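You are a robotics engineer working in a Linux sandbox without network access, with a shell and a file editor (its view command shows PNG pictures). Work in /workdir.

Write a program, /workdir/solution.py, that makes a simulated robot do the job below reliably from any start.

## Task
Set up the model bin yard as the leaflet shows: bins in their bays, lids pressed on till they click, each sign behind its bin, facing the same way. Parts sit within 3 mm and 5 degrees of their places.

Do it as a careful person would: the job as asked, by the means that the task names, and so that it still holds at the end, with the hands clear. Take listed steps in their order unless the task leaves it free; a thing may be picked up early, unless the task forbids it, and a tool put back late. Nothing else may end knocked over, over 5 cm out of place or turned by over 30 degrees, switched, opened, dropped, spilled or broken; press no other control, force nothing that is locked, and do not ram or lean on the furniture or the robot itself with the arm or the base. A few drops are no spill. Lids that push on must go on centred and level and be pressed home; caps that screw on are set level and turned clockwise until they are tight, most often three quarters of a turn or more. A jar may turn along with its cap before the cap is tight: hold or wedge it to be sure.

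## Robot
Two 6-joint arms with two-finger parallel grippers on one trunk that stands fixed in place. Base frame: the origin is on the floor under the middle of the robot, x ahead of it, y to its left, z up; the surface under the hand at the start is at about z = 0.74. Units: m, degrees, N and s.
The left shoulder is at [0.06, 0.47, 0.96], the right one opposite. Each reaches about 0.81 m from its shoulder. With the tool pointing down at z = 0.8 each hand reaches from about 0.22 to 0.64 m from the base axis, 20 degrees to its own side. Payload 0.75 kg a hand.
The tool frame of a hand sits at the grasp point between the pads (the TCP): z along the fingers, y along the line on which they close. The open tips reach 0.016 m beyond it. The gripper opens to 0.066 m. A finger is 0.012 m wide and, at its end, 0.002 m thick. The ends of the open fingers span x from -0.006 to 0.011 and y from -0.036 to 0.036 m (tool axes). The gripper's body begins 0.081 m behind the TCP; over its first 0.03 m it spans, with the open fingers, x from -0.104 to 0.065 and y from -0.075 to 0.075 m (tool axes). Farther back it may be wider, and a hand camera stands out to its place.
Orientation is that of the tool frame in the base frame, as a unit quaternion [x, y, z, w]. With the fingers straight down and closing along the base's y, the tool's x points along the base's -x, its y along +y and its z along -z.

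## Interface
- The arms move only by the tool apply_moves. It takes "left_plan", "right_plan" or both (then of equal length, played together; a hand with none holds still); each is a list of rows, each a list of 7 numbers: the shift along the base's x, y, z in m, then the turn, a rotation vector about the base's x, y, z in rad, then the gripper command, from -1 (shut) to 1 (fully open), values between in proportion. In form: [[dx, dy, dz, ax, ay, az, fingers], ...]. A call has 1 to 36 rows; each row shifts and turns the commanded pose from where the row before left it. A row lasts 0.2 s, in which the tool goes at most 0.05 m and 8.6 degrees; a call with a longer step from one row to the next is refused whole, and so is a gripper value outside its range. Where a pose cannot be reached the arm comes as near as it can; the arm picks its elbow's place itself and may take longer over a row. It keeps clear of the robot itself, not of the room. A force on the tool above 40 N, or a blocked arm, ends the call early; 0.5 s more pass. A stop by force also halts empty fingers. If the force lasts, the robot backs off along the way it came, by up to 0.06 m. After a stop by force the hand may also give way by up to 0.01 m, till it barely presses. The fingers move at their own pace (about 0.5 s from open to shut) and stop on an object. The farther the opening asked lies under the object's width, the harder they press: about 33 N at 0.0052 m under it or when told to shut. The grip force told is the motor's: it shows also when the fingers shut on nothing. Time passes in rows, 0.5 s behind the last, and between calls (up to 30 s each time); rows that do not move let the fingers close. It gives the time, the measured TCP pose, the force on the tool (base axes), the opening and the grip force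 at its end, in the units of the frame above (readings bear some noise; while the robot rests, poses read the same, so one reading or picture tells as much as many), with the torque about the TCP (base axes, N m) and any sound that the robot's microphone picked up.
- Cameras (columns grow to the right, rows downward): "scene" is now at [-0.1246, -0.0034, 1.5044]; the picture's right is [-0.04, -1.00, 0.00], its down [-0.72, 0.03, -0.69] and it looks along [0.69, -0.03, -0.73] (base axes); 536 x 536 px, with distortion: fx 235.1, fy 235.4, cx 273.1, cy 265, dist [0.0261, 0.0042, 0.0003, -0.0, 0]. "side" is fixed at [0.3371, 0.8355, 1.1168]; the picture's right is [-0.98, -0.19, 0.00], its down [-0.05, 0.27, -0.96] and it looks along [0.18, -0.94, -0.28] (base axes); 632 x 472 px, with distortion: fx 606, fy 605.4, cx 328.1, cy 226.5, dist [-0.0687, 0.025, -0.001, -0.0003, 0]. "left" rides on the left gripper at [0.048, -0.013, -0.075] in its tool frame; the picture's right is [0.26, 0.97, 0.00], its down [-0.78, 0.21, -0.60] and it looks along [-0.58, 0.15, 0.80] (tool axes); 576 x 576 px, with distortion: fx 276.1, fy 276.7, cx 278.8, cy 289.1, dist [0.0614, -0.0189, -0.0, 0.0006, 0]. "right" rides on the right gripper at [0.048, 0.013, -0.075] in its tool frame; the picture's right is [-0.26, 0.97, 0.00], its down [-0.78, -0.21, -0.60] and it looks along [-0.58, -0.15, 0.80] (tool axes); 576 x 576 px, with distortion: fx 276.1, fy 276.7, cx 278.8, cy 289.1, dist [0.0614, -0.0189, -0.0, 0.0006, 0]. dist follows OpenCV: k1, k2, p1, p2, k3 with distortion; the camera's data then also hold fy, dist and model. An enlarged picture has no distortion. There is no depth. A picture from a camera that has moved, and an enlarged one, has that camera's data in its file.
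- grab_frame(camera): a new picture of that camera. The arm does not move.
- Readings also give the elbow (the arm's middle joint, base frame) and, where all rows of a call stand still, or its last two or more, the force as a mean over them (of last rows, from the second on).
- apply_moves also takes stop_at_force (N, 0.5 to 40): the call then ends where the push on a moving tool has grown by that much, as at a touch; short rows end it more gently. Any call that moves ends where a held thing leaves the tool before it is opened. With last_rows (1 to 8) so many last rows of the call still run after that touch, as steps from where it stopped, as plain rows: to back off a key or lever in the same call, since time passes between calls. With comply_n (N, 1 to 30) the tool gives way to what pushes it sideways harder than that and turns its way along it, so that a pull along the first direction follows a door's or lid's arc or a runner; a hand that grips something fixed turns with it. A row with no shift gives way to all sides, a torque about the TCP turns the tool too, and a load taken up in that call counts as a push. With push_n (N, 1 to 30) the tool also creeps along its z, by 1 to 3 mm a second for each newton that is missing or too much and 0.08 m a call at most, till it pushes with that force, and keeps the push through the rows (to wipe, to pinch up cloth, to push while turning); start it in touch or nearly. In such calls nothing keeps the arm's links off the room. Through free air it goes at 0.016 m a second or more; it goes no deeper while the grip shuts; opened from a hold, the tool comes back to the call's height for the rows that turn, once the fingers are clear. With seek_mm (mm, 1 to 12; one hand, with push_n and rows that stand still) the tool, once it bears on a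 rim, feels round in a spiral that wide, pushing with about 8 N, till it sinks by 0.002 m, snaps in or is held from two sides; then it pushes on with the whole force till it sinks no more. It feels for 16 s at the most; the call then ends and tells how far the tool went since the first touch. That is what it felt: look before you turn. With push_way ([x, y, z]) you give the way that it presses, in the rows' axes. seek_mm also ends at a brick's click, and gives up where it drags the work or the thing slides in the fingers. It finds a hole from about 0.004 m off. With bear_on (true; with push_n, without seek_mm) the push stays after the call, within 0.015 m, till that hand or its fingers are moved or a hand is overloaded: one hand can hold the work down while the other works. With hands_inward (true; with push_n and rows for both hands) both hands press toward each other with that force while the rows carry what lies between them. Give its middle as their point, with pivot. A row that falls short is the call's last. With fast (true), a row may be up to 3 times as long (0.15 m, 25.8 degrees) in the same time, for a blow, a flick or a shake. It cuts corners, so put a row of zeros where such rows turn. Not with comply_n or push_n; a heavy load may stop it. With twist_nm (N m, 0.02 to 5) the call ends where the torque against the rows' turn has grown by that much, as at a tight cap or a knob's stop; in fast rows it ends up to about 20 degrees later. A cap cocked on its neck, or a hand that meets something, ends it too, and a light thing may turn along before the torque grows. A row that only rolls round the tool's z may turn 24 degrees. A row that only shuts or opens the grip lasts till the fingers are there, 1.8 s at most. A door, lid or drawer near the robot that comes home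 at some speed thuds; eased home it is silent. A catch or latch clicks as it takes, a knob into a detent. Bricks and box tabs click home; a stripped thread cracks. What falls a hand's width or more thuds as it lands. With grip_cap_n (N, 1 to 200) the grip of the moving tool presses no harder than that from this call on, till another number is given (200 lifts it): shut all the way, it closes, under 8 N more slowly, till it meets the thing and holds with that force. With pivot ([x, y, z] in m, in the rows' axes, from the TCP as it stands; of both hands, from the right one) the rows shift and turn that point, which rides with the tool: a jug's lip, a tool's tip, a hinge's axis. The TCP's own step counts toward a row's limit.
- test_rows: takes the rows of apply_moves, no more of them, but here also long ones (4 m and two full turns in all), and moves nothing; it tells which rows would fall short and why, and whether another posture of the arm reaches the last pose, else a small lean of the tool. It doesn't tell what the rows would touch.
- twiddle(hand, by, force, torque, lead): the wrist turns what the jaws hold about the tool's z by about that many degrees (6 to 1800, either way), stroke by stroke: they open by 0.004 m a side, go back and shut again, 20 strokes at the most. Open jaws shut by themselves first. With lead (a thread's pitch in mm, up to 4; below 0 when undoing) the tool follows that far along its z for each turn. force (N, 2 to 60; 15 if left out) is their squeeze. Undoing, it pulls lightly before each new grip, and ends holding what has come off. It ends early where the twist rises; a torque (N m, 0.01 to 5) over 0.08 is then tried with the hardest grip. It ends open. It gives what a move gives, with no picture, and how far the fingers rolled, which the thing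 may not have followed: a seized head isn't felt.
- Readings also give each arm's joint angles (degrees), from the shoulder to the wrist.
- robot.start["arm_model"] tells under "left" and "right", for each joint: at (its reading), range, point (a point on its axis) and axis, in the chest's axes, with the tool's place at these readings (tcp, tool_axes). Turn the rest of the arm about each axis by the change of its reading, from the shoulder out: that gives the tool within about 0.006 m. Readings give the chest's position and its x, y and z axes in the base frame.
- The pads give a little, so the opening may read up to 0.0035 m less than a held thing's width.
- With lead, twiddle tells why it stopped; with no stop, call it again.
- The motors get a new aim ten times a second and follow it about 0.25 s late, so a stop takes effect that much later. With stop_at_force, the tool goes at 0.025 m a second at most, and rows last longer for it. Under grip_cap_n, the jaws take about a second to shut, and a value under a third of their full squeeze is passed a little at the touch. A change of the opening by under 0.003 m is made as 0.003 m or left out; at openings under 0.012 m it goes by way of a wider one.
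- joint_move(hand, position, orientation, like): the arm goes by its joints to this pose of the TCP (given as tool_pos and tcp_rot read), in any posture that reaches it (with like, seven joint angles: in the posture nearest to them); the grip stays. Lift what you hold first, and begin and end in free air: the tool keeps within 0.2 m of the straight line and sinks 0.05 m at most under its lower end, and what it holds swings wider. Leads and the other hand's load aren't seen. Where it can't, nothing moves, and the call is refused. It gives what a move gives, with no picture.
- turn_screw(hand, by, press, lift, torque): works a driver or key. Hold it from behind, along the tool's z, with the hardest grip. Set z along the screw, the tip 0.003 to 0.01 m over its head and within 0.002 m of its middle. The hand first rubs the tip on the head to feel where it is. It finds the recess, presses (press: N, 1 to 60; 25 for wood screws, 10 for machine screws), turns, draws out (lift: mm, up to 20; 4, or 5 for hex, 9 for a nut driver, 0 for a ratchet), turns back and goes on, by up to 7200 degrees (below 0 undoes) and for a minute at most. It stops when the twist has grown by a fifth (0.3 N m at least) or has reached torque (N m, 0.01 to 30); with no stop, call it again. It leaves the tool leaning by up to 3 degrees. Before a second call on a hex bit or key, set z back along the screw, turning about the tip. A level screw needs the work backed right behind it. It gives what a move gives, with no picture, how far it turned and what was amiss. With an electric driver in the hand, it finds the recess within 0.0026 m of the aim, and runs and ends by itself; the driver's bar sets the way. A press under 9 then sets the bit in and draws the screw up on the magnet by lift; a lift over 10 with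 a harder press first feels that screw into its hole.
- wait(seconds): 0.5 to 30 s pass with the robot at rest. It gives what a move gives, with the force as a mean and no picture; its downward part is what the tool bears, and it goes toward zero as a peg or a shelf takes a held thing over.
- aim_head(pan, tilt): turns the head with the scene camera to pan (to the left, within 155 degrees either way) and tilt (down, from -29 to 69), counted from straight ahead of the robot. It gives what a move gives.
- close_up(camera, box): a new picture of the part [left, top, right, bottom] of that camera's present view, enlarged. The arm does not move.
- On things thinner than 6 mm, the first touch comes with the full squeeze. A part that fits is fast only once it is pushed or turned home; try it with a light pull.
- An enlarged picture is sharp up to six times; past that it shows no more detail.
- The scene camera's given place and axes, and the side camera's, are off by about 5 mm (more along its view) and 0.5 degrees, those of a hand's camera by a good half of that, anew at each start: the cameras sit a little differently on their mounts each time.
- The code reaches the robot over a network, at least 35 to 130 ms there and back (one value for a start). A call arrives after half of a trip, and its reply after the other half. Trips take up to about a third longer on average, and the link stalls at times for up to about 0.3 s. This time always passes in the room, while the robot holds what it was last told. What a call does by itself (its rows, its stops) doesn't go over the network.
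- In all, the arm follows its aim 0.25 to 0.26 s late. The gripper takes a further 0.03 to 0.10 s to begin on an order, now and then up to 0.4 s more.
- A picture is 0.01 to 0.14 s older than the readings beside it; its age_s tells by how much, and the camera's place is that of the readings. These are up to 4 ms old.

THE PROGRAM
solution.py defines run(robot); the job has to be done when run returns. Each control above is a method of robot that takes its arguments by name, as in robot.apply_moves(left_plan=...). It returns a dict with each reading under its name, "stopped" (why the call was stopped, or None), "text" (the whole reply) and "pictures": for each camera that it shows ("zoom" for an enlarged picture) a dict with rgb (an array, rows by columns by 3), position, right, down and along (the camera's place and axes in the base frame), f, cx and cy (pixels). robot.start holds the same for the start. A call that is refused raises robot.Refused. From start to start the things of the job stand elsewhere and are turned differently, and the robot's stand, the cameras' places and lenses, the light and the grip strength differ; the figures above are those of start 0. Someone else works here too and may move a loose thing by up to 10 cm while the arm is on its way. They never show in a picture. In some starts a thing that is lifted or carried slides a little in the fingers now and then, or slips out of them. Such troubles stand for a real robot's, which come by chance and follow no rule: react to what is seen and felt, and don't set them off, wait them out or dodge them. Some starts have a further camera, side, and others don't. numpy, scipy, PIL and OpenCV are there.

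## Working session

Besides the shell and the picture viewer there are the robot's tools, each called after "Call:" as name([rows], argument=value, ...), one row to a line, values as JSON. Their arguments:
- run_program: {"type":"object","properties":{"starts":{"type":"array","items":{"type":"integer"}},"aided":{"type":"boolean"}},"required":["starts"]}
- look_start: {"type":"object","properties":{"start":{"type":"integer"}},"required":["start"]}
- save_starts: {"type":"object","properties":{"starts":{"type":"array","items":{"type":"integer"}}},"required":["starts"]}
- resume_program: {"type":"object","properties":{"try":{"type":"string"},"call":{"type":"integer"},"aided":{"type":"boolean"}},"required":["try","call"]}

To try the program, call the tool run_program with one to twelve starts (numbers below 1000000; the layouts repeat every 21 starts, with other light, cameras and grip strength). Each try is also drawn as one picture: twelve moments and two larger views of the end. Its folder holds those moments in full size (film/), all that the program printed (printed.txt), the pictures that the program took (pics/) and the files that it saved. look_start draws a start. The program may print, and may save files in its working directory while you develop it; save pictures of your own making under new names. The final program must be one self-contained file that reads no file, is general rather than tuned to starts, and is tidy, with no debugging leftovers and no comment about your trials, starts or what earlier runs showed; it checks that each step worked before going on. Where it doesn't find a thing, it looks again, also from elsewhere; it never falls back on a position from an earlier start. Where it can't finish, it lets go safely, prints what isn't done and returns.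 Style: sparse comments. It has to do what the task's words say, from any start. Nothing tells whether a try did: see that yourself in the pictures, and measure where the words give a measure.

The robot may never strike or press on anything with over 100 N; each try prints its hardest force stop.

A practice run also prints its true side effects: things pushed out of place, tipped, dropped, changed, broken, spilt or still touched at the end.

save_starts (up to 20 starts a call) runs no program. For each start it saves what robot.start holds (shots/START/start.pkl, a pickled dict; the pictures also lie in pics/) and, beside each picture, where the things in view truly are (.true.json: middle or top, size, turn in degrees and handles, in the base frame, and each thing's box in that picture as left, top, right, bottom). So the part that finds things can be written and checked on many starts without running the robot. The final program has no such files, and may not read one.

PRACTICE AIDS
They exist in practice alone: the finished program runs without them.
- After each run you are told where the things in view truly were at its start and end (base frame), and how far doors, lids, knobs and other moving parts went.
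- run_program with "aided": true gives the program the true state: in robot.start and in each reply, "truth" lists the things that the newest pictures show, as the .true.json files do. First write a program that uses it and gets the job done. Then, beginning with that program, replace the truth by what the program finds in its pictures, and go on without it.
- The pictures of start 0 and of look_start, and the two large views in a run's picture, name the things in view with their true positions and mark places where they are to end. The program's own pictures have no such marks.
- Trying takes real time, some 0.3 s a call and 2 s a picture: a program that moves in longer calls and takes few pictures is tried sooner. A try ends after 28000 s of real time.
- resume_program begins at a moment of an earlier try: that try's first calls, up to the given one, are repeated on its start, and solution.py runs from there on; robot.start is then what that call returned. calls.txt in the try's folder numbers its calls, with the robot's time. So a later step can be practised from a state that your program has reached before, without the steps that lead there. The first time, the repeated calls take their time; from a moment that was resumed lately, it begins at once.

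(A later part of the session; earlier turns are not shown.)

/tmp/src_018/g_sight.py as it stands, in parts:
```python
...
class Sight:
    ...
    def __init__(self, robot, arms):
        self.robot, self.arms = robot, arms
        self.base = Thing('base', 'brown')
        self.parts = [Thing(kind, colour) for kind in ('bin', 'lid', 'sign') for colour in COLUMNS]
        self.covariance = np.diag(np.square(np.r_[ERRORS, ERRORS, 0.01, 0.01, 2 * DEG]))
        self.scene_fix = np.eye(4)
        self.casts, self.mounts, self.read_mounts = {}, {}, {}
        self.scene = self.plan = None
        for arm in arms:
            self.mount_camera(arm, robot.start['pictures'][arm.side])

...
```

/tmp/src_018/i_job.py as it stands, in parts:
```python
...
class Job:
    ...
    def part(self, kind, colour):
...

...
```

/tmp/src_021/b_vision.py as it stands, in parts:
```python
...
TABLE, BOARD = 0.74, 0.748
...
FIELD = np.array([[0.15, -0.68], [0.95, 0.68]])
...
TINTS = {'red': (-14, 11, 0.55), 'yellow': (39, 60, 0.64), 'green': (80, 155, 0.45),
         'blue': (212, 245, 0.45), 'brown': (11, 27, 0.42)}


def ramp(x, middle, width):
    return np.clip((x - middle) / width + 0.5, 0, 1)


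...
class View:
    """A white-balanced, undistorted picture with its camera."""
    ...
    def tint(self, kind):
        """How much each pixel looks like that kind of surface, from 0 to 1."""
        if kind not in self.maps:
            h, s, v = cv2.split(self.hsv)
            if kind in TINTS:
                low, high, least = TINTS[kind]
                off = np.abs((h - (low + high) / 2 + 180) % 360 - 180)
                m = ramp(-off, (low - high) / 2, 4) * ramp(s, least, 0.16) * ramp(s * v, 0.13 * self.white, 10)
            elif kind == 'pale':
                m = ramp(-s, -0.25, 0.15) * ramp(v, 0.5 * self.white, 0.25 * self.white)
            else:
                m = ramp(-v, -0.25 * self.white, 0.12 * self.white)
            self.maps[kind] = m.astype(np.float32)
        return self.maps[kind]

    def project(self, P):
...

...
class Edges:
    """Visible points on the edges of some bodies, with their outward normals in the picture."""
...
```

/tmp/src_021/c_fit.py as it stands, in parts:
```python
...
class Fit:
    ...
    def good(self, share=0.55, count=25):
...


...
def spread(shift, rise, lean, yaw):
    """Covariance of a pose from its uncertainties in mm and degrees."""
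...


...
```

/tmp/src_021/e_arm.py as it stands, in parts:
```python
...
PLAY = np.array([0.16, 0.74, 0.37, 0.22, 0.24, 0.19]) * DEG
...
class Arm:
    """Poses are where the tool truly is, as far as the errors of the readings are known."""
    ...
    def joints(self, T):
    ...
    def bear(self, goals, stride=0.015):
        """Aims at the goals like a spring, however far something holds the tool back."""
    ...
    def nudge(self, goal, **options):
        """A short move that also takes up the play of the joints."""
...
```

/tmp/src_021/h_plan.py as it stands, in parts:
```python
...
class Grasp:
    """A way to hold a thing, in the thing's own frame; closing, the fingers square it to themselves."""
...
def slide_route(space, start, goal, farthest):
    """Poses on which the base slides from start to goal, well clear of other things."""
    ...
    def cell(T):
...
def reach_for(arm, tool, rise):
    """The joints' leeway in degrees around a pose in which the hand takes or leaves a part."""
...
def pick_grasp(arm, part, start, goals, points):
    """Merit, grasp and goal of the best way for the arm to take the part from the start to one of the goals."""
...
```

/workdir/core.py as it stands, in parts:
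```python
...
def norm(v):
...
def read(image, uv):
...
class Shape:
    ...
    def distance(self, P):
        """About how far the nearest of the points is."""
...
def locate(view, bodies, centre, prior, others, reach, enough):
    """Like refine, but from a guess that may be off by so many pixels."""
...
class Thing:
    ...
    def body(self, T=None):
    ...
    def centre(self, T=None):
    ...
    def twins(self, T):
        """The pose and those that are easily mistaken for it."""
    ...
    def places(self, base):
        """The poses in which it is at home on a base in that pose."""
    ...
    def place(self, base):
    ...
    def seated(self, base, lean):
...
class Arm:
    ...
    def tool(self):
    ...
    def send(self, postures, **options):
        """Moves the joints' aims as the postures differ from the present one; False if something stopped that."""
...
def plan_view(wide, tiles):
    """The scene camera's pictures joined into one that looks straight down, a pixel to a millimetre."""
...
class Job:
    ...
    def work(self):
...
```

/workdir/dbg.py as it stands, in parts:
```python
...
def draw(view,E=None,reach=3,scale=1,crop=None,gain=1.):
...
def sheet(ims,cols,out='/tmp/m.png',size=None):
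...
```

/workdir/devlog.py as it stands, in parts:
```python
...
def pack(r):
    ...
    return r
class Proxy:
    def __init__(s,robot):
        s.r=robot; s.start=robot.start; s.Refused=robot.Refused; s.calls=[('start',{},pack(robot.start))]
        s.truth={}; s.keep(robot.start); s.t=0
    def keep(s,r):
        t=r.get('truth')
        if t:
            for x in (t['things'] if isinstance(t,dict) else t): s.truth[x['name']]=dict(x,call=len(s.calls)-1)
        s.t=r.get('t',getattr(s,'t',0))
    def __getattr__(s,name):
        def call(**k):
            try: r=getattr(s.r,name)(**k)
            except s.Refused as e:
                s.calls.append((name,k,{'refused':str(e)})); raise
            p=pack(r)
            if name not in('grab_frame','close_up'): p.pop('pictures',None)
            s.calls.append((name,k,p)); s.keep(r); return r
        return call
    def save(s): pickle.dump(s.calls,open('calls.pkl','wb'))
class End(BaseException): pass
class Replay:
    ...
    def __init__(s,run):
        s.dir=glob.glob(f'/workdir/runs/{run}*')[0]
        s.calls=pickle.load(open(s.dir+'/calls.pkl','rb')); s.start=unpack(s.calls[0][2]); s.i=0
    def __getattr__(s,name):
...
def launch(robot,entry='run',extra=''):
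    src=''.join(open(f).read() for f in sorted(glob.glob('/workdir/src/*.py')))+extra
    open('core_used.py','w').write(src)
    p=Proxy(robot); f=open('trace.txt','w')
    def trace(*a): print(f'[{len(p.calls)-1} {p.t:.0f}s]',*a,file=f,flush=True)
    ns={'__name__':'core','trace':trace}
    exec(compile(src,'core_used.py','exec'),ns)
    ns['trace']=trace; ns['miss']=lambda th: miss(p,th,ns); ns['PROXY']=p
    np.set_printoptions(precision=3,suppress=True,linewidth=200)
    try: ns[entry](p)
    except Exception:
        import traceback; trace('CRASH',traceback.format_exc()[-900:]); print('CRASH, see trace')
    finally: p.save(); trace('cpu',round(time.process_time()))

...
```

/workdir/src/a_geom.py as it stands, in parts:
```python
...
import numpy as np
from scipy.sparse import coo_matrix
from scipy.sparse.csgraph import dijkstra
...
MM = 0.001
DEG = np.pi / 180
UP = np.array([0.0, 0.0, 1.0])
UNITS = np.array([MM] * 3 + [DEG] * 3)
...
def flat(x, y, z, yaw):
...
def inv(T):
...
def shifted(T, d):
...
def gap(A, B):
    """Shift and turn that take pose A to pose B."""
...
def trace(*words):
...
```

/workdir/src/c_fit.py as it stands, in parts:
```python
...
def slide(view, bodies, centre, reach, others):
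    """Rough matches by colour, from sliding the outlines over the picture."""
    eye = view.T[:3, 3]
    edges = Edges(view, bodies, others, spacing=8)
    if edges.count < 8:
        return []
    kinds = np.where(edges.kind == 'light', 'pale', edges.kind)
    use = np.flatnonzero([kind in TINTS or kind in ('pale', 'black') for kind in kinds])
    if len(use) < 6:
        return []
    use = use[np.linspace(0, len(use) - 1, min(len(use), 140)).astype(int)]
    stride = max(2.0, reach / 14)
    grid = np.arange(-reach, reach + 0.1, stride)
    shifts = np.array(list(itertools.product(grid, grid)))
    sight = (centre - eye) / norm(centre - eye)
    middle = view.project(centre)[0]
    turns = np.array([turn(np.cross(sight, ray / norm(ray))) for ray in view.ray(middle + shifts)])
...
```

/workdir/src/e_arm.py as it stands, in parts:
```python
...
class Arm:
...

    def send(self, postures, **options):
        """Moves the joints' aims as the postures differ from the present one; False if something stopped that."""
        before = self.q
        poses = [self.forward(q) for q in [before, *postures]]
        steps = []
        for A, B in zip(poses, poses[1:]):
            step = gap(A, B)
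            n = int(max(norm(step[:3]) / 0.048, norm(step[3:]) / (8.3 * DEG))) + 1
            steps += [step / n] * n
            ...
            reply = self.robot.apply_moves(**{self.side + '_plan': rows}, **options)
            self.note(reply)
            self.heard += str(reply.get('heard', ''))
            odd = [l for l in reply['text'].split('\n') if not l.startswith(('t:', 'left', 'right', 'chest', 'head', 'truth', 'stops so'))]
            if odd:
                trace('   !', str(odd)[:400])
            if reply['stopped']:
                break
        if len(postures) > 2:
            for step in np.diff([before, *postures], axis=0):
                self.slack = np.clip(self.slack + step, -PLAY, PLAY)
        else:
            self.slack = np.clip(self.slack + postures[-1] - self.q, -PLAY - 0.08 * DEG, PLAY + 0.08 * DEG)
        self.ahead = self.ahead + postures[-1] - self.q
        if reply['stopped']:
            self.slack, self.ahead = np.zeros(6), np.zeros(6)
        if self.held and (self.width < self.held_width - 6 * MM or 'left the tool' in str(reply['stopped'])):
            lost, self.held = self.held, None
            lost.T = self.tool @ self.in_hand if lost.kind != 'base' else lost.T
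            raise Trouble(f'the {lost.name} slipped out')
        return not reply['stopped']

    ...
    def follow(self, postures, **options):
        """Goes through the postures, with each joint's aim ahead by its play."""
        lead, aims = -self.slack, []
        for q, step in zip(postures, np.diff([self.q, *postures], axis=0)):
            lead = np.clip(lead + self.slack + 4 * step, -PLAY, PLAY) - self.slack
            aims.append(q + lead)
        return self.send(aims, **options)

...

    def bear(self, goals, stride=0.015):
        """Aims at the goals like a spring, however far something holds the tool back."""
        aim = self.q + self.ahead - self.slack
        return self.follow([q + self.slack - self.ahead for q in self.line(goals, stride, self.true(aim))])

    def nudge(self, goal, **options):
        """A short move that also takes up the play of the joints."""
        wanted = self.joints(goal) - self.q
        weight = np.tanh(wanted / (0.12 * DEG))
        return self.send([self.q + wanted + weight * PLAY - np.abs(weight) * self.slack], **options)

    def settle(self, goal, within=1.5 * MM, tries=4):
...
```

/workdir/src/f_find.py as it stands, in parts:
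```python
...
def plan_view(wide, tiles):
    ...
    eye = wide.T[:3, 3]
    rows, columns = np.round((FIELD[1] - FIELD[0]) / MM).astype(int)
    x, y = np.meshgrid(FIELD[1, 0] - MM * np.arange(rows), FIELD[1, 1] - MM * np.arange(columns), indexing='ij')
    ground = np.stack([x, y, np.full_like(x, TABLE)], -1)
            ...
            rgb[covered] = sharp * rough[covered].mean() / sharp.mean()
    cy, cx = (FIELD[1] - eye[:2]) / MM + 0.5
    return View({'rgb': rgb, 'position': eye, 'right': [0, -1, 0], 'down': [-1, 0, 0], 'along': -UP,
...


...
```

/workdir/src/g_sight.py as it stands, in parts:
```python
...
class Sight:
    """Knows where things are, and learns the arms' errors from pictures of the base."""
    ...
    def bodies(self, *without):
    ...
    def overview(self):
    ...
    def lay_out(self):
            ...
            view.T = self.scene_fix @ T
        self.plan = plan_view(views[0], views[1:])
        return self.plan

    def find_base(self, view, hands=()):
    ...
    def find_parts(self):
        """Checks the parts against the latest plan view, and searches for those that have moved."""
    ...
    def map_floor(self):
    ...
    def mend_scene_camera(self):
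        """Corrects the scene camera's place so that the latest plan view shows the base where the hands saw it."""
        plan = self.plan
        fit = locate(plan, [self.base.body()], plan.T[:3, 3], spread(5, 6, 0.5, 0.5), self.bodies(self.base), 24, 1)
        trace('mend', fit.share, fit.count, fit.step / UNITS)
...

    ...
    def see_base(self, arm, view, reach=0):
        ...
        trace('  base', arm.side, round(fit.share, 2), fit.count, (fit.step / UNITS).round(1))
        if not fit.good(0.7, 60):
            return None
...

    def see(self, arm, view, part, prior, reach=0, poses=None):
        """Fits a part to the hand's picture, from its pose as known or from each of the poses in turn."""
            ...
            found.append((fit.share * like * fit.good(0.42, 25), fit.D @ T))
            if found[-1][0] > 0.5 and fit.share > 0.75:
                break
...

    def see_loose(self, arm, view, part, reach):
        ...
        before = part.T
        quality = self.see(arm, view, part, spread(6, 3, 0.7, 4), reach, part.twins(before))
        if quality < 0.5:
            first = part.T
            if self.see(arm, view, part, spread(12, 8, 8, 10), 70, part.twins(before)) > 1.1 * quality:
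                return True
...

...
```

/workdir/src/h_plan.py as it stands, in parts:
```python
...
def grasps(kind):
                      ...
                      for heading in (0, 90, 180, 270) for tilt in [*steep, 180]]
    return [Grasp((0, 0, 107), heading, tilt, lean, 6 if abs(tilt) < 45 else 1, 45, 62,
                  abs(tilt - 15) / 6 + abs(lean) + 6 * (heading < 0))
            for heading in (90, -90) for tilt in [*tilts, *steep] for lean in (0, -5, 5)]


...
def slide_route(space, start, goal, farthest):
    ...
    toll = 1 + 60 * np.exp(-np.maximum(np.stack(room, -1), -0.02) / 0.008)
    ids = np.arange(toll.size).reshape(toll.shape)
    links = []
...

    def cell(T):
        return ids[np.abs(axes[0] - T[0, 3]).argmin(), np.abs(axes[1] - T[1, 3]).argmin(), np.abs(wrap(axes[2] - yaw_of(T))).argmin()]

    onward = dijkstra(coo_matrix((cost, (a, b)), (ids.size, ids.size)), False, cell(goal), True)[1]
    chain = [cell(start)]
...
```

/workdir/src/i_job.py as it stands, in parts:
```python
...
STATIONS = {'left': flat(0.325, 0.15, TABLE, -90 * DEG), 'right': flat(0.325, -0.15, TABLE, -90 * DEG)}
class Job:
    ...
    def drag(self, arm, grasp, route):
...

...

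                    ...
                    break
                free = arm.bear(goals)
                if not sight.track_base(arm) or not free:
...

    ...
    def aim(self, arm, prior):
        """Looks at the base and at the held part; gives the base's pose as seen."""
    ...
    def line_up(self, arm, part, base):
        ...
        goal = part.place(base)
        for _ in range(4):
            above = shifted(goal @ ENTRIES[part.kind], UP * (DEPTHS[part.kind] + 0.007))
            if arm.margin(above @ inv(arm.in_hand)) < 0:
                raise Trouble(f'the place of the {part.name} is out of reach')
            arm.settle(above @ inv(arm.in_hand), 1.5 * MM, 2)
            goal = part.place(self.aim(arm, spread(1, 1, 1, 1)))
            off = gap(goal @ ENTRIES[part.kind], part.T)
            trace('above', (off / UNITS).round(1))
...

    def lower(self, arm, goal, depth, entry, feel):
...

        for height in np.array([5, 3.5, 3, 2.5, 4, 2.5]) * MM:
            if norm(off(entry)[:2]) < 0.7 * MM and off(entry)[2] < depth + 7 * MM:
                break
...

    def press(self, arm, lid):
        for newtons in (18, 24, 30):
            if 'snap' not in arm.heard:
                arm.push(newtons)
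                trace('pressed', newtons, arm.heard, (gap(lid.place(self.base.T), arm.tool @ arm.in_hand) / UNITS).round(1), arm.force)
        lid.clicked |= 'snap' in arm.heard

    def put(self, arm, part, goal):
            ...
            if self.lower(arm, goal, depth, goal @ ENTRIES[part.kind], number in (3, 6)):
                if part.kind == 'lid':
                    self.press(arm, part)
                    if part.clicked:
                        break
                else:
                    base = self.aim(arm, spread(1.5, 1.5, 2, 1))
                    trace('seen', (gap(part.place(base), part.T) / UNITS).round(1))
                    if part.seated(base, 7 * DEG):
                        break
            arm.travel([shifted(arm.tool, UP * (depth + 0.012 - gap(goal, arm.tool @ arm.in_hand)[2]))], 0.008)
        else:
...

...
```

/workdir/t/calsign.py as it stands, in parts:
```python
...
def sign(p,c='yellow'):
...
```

View /tmp/m.png

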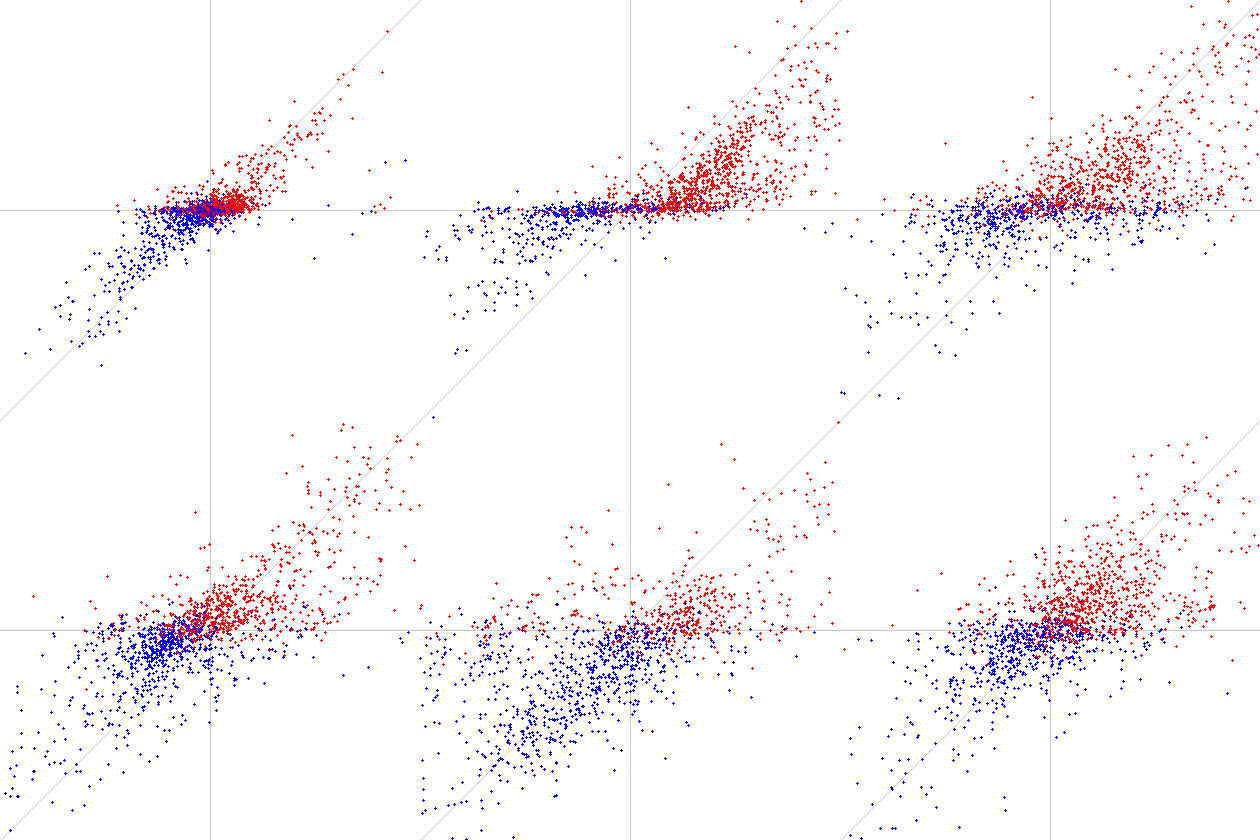

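```bash
cd /workdir && cat > t/hit.py <<'EOF'
"""hit.py run call: the known things' nearest points in the tool's frame at a stop"""
import sys,devlog,numpy as np
np.set_printoptions(precision=1,suppress=True,linewidth=200)
run,call=sys.argv[1],int(sys.argv[2]); rp=devlog.Replay(run); ns={'__name__':'core'}; exec(compile(open(rp.dir+'/core_used.py').read(),'core_used.py','exec'),ns)
ns['trace']=lambda *a:None; job=ns['Job'](rp); A=ns['Arm']; send=A.send; at,inv=ns['at'],ns['inv']
def send2(s,P,**o):
    r=send(s,P,**o)
    if rp.i>=call:
        print('force',s.force,'tool',s.tool[:3,3]*1e3,s.tool[:3,:3].T.round(2).tolist(),'width',s.width, rp.calls[rp.i][2][s.side+'_ft_torque'])
        for th in job.parts:
            if th.T is None: continue
            P=at(inv(s.tool),at(th.T,th.skin)); d=[sh.distance(at(inv(T),P)) for sh,T in [(ns['HAND_BODY'],np.eye(4)),*ns['fingers_at'](np.eye(4),s.width)]]
            if min(d)<.039 or np.linalg.norm(P,axis=1).min()<.12:
                print(th.name,th.centre()*1e3,np.array(d)*1e3)
                if th.kind=='sign': print((at(inv(s.tool),at(th.T,ns['ring'](46,12,130)*1e-3))*1e3).round().tolist())
        raise devlog.End('')
    return r
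A.send=send2
try: job.work()
except devlog.End: pass
EOF
(./py t/hit.py 022_start104 309 > /tmp/a.txt & ./py t/hit.py 021_start17 260 > /tmp/b.txt; wait); cat /tmp/a.txt /tmp/b.txt; ls runs/022_start104/film; ./py - <<'EOF'
import devlog
rp=devlog.Replay('021_start17')
for n,k,r in rp.calls[250:262]:
    t=r.get('truth')
    if t:
        last={x['name']:x for x in (t['things'] if isinstance(t,dict) else t)}
        s=[(k,v['centre']) for k,v in last.items() if 'sign' in k or 'green bin lid' in k]
print(s)
EOF
```

```text
force [ 2.4 -0.3  2.6] tool [ 589.1 -396.5  789.8] [[-0.89, -0.0, -0.46], [-0.02, 1.0, 0.03], [0.46, 0.03, -0.89]] width 0.0285 [0.09, 0.17, 0.0]
yellow lid [ 584.5 -397.6  753.9] [40.   9.6  6.1]
yellow sign [ 639.  -396.9  857.2] [20.6 25.7 26.2]
[[-91.0, -22.0, -55.0], [-91.0, 24.0, -54.0], [-80.0, 24.0, -60.0], [-81.0, -22.0, -61.0]]
red sign [ 641.3 -299.3  854.5] [36.5 45.4 40. ]
[[-92.0, 76.0, -49.0], [-92.0, 122.0, -48.0], [-81.0, 122.0, -53.0], [-82.0, 76.0, -54.0]]
green sign [ 701.9 -399.   854.9] [51.2 40.  40. ]
[[-146.0, -25.0, -25.0], [-146.0, 21.0, -24.0], [-135.0, 21.0, -29.0], [-135.0, -25.0, -30.0]]
the green bin was dropped on purpose
the blue lid was dropped on purpose
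force [-1.3  0.3  3.7] tool [ 583.2 -306.5  805.5] [[0.01, 1.0, 0.03], [1.0, -0.01, 0.04], [0.04, 0.03, -1.0]] width 0.0279 [-0.07, -0.25, -0.1]
yellow lid [ 566.5 -403.3  754.4] [40. 40. 40.]
green lid [ 566.7 -303.2  754.8] [40.  24.3 17.5]
yellow sign [ 562.6 -407.1  754.1] [40. 40. 40.]
[[-125.0, -44.0, 40.0], [-80.0, -44.0, 41.0], [-80.0, -45.0, 53.0], [-126.0, -44.0, 52.0]]
green sign [ 685.9 -406.2  854.6] [33.3 40.  40. ]
[[-119.0, 113.0, -71.0], [-73.0, 112.0, -70.0], [-73.0, 100.0, -70.0], [-119.0, 101.0, -72.0]]
00_0s.png
01_20s.png
02_49s.png
03_90s.png
04_116s.png
05_152s.png
06_190s.png
07_241s.png
08_308s.png
09_418s.png
10_516s.png
11_591s.png
[('apple core sign', [0.69, -0.302, 0.815]), ('cracked cup sign', [0.63, -0.402, 0.815]), ('light bulb sign', [0.634, -0.303, 0.815]), ('bottle sign', [0.69, -0.402, 0.815]), ('green bin lid', [0.574, -0.302, 0.76]), ('lid and sign board', [0.585, -0.352, 0.755])]
```

```bash
cd /workdir && cat > ed.py <<'EOF'
def sub(f,a,b):
    f='/workdir/src/'+f; s=open(f).read(); assert s.count(a)==1,(f,a,s.count(a)); open(f,'w').write(s.replace(a,b))
EOF
./py - <<'EOF'
from ed import sub
import re
# white panel of the signs, also in shade
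sub('b_vision.py',"""            elif kind == 'pale':
                m = ramp(-s, -0.25, 0.15) * ramp(v, 0.5 * self.white, 0.25 * self.white)
""","""            elif kind in GREYS:
                m = ramp(-s, -0.25, 0.15) * ramp(v, GREYS[kind] * self.white, GREYS[kind] / 2 * self.white)
""")
sub('b_vision.py',"""'brown': (11, 27, 0.42)}
""","""'brown': (11, 27, 0.42)}
# least brightness, as a share of the table's
GREYS = {'light': 0.5, 'pale': 0.2}
""")
sub('c_fit.py',"""    kinds = np.where(edges.kind == 'light', 'pale', edges.kind)
    use = np.flatnonzero([kind in TINTS or kind in ('pale', 'black') for kind in kinds])
""","""    kinds = edges.kind
    use = np.flatnonzero([kind in (*TINTS, *GREYS, 'black') for kind in kinds])
""")
# lighter plan view
s=open('src/f_find.py').read()
a=s.index("    x, y = np.meshgrid(FIELD"); b=s.index("    cy, cx = ")
s=s[:a]+'''    corners = np.float32([[0, 0], [columns, 0], [columns, rows], [0, rows]])
    ground = np.c_[FIELD[1] - MM * corners[:, ::-1], np.full(4, TABLE)]

    def laid(view, image):
        H = cv2.getPerspectiveTransform(view.project(ground)[0].astype(np.float32), corners)
        return cv2.warpPerspective(image, H, (int(columns), int(rows)))

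    rgb = laid(wide, wide.raw)
    brightness = rgb.mean(2)
    for tile in tiles:
        covered = laid(tile, np.ones(tile.size[::-1], np.float32)) > 0.999
        if covered.any():
            sharp = laid(tile, tile.raw)[covered]
            rgb[covered] = sharp * (brightness[covered].mean() / sharp.mean())
'''+s[b:]
open('src/f_find.py','w').write(s)
# lighter route search
s=open('src/h_plan.py').read()
a=s.index("    ids = np.arange(toll.size)"); b=s.index("    def cell(T):")
s=s[:a]+'''    toll[[0, -1]] = toll[:, [0, -1]] = 1e6
    ids = np.arange(toll.size, dtype=np.int32).reshape(toll.shape)
    steps = np.array(list(itertools.product((-1, 0, 1), repeat=3))[:13])
    ends = np.stack([np.roll(ids, step, (0, 1, 2)).ravel() for step in steps], 1)
    cost = toll.ravel()[ends]
    cost += toll.reshape(-1, 1)
    cost *= np.linalg.norm(steps * [1, 1, 1.3], axis=1)
    links = csr_matrix((cost.ravel(), ends.ravel(), len(steps) * np.arange(ids.size + 1, dtype=np.int32)))

'''+s[b:]
s=s.replace("dijkstra(coo_matrix((cost, (a, b)), (ids.size, ids.size)), False","dijkstra(links, False")
open('src/h_plan.py','w').write(s)
sub('a_geom.py','coo_matrix','csr_matrix')
sub('h_plan.py',"""    return [Grasp((0, 0, 107), heading, tilt, lean, 6 if abs(tilt) < 45 else 1, 45, 62,
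                  abs(tilt - 15) / 6 + abs(lean) + 6 * (heading < 0))
            for heading in (90, -90) for tilt in [*tilts, *steep] for lean in (0, -5, 5)]
""","""    # the more the hand tilts, the lower it has to hold a sign to keep the foot in view
    return [Grasp((0, 0, np.interp(tilt, (15, 32), (107, 94))), heading, tilt, lean, 6 if abs(tilt) < 45 else 1, 45, 62,
                  abs(tilt - 15) / 6 + np.clip(1.5 * (tilt - 32), 0, 18) + 1.5 * abs(lean) + 6 * (heading < 0))
            for heading in (90, -90) for tilt in [*tilts, 32, 37, *steep] for lean in (0, -5, 5)]
""")
# nudges take up the play first
sub('e_arm.py',"    def send(self, postures, **options):","    def send(self, postures, short=True, **options):")
sub('e_arm.py',"""        if len(postures) > 2:
            for step in np.diff([before, *postures], axis=0):
                self.slack = np.clip(self.slack + step, -PLAY, PLAY)
        else:
            self.slack = np.clip(self.slack + postures[-1] - self.q, -PLAY - 0.08 * DEG, PLAY + 0.08 * DEG)
""","""        if short:
            self.slack = np.clip(self.slack + postures[-1] - self.q, -PLAY - 0.08 * DEG, PLAY + 0.08 * DEG)
        else:
            for step in np.diff([before, *postures], axis=0):
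                self.slack = np.clip(self.slack + step, -PLAY, PLAY)
""")
sub('e_arm.py',"return self.send(aims, **options)","return self.send(aims, len(aims) < 3, **options)")
sub('e_arm.py','''        """A short move that also takes up the play of the joints."""''','''        """A short move that first takes up the play of the joints, so that they start together."""''')
sub('e_arm.py',"""        return self.send([self.q + wanted + weight * PLAY - np.abs(weight) * self.slack], **options)
""","""        taut = self.q + weight * PLAY - np.abs(weight) * self.slack
        return self.send([taut + share * wanted for share in (0, 0.3, 0.65, 1)], **options)
""")
# twins are all tried unless one fits very well
sub('g_sight.py',"def see(self, arm, view, part, prior, reach=0, poses=None):","def see(self, arm, view, part, prior, reach=0, poses=None, sure=0.75):")
sub('g_sight.py',"fit.share > 0.75:","fit.share > sure:")
sub('g_sight.py',"reach, part.twins(before))\n        if","reach, part.twins(before), 0.92)\n        if")
sub('g_sight.py',"70, part.twins(before))","70, part.twins(before), 0.92)")
sub('g_sight.py',"if not fit.good(0.7, 60):","if not fit.good(0.7, 25 if arm.held and not reach else 60):")
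sub('i_job.py',"np.array([5, 3.5, 3, 2.5, 4, 2.5]) * MM","np.array([6, 4.5, 4, 3.5, 5, 3.5]) * MM")
sub('i_job.py',"off(entry)[2] < depth + 7 * MM:","off(entry)[2] < depth + 8 * MM:")
sub('i_job.py',"""        for _ in range(4):
            if off(goal)[2] > 1.5 * MM:
                arm.nudge(shifted(goal, UP * max(0, off(goal)[2] - 9 * MM)) @ inv(arm.in_hand))
                trace('down', (off(goal) / UNITS).round(1), arm.force)
            if off(goal)[2] < 4 * MM:
                break
""","""        for _ in range(1 if arm.held.kind == 'lid' else 4):
            if off(goal)[2] > 1.5 * MM and arm.force[2] < 12:
                arm.nudge(shifted(goal, UP * max(0, off(goal)[2] - 9 * MM)) @ inv(arm.in_hand))
                trace('down', (off(goal) / UNITS).round(1), arm.force)
""")
sub('i_job.py',"""                if part.kind == 'lid':
                    self.press(arm, part)
                    if part.clicked:
                        break
                else:
                    base = self.aim(arm, spread(1.5, 1.5, 2, 1))
                    trace('seen', (gap(part.place(base), part.T) / UNITS).round(1))
                    if part.seated(base, 7 * DEG):
                        break
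""","""                base = self.aim(arm, spread(1.5, 1.5, 2, 1))
                trace('seen', (gap(part.place(base), part.T) / UNITS).round(1))
                if self.press(arm, part, base) if part.kind == 'lid' else part.seated(base, 7 * DEG):
                    break
""")
sub('i_job.py',"""    def press(self, arm, lid):
        for newtons in (18, 24, 30):
            if 'snap' not in arm.heard:
""",'''    def press(self, arm, lid, base):
        """Presses the lid, if it lies centred and level, till it clicks."""
        off = gap(lid.place(base), lid.T)
        for newtons in (18, 24, 30) if norm(off[:2]) < 2.5 * MM and norm(off[3:]) < 5 * DEG else ():
            if 'snap' not in arm.heard:
''')
sub('i_job.py',"""        lid.clicked |= 'snap' in arm.heard
""","""        lid.clicked = 'snap' in arm.heard
        return lid.clicked
""")
sub('i_job.py',"free = arm.bear(goals)","free = arm.bear(goals, 0.011)")
sub('e_arm.py',"def bear(self, goals, stride=0.015):","def bear(self, goals, stride):")
# the log goes to disk as it comes
s=open('devlog.py').read()
s=s.replace("s.calls=[('start',{},pack(robot.start))]","s.calls=Log(); s.calls.append(('start',{},pack(robot.start)))")
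s=s.replace("class Proxy:","""class Log:
    def __init__(s): s.f=open('calls.pkl','wb'); s.n=0
    def append(s,x): pickle.dump(x,s.f); s.f.flush(); s.n+=1
    def __len__(s): return s.n
def load(path):
    f=open(path,'rb'); first=pickle.load(f)
    if isinstance(first,list): return first
    out=[first]
    while True:
        try: out.append(pickle.load(f))
        except Exception: return out
class Proxy:""")
s=s.replace("def save(s): pickle.dump(s.calls,open('calls.pkl','wb'))","def save(s): pass").replace("pickle.load(open(s.dir+'/calls.pkl','rb'))","load(s.dir+'/calls.pkl')")
s=s.replace("trace('cpu',round(time.process_time()))","trace('cpu',round(time.process_time()),'MB',__import__('resource').getrusage(0).ru_maxrss//1024)")
open('devlog.py','w').write(s)
EOF
cat > /tmp/mem.py <<'EOF'
import sys; sys.path[:0]=['/workdir','/workdir/t']
from dbg import *
import devlog,core,resource,time
core.trace=lambda *a:None
m=lambda w:print(w,resource.getrusage(0).ru_maxrss//1024,'MB',round(time.process_time(),1))
m('import'); rp=devlog.Replay('022_start104'); rp.calls=rp.calls[:20]; m('log'); rp.i=2; arms=[Arm(rp,h) for h in('left','right')]; s=Sight(rp,arms); m('sight')
s.find_base(s.overview()); m('base'); s.lay_out(); s.find_parts(); m('parts'); s.map_floor()
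r=slide_route(s.space,s.base.T,STATIONS['left'],.68); m('route'); print(len(r),[p.name for p in s.parts if p.T is None])
sheet([draw(s.plan,Edges(s.plan,s.bodies()))],1)
a=arms[1]; sign=s.parts[8]
for xy in((.69,-.19),(.70,-.19),(.69,-.3),(.69,-.35),(.63,-.19),(.69,-.45)):
    T=flat(*xy,.75,-np.pi/2); merit,g,goal=pick_grasp(a,sign,T,sign.places(STATIONS['right']),np.array([[0,0,0.]]))
    z=g.T[:3,2]; v=View(rp.start['pictures']['right']); v.T=g.T@s.mounts['right']
    print(xy,round(merit,1),np.degrees(np.arctan2(z[1],-z[2])).round(),z[0].round(2),reach_for(a,T@g.T,.03).round(1),v.project([[0,-.005,0],[0,-.005,-.007],[0,0.014,-.007]])[0].round().tolist())
EOF
./py /tmp/mem.py
```

```text
import 87 MB 0.4
log 165 MB 0.5
sight 165 MB 0.8
base 238 MB 2.1
parts 289 MB 9.7
route 306 MB 10.4
40 []
(0.69, -0.19) 12.5 37.0 0.0 5.7 [[242.0, 52.0], [240.0, 41.0], [253.0, 83.0]]
(0.7, -0.19) 8.8 40.0 -0.0 8.2 [[304.0, 287.0], [305.0, 288.0], [300.0, 263.0]]
(0.69, -0.3) 22.3 25.0 0.0 8.2 [[255.0, 91.0], [254.0, 84.0], [264.0, 120.0]]
(0.69, -0.35) 22.3 25.0 0.0 15.7 [[255.0, 91.0], [254.0, 84.0], [264.0, 120.0]]
(0.63, -0.19) 22.3 25.0 0.0 14.6 [[255.0, 91.0], [254.0, 84.0], [264.0, 120.0]]
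(0.69, -0.45) 23.2 20.0 0.0 12.1 [[259.0, 105.0], [259.0, 99.0], [268.0, 133.0]]
```

View /tmp/m.png

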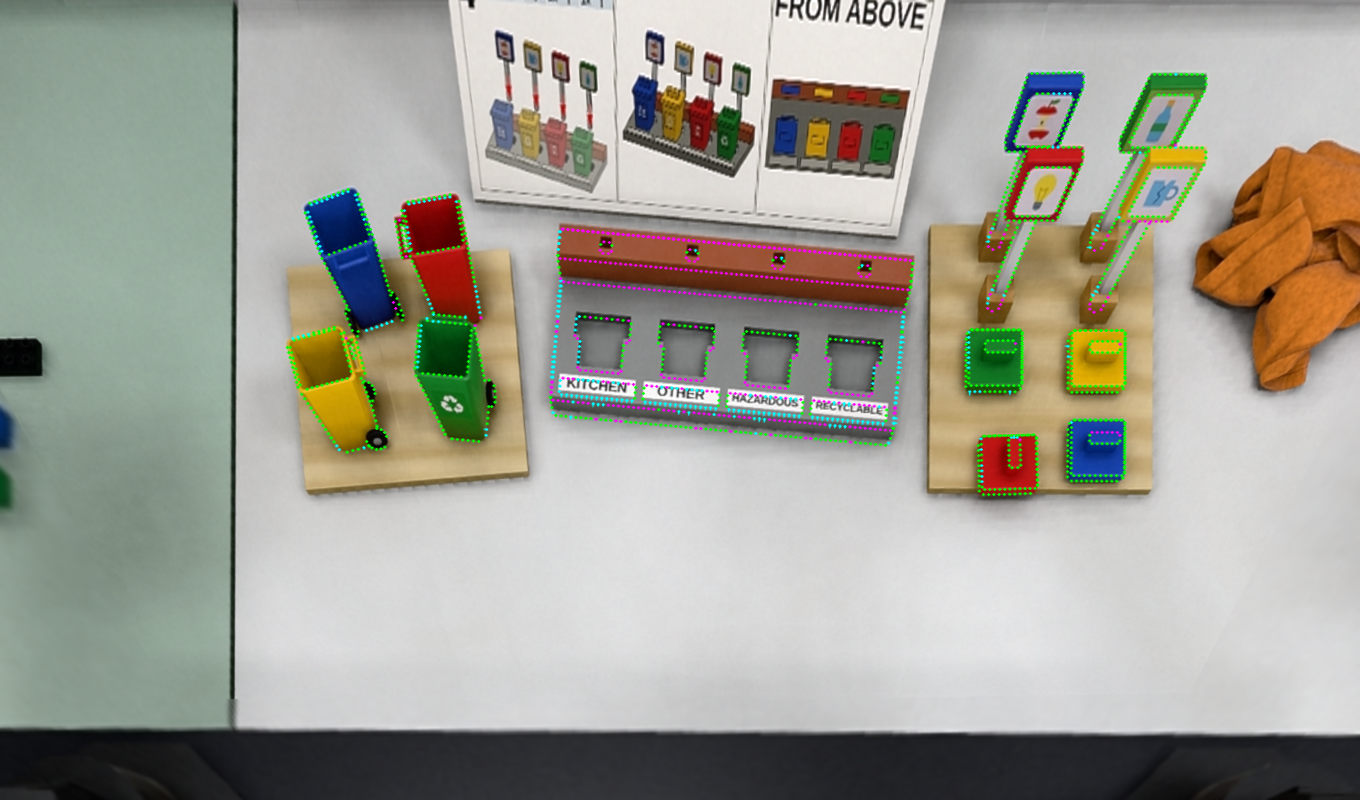

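```bash
cd /workdir && ./py - <<'EOF'
from ed import sub
sub('h_plan.py',"np.clip(1.5 * (tilt - 32), 0, 18)","np.clip(1.5 * (abs(tilt) - 32), 0, 18)")
sub('g_sight.py',"""        self.plan = plan_view(views[0], views[1:])
""","""        self.plan = None
        self.plan = plan_view(views[0], views[1:])
""")
sub('g_sight.py',"""        plan = self.plan
        fit = locate(plan, [self.base.body()], plan.T[:3, 3], spread""","""        fit = locate(self.plan, [self.base.body()], self.plan.T[:3, 3], spread""")
EOF
./py build.py
```

```text
(no output)
```

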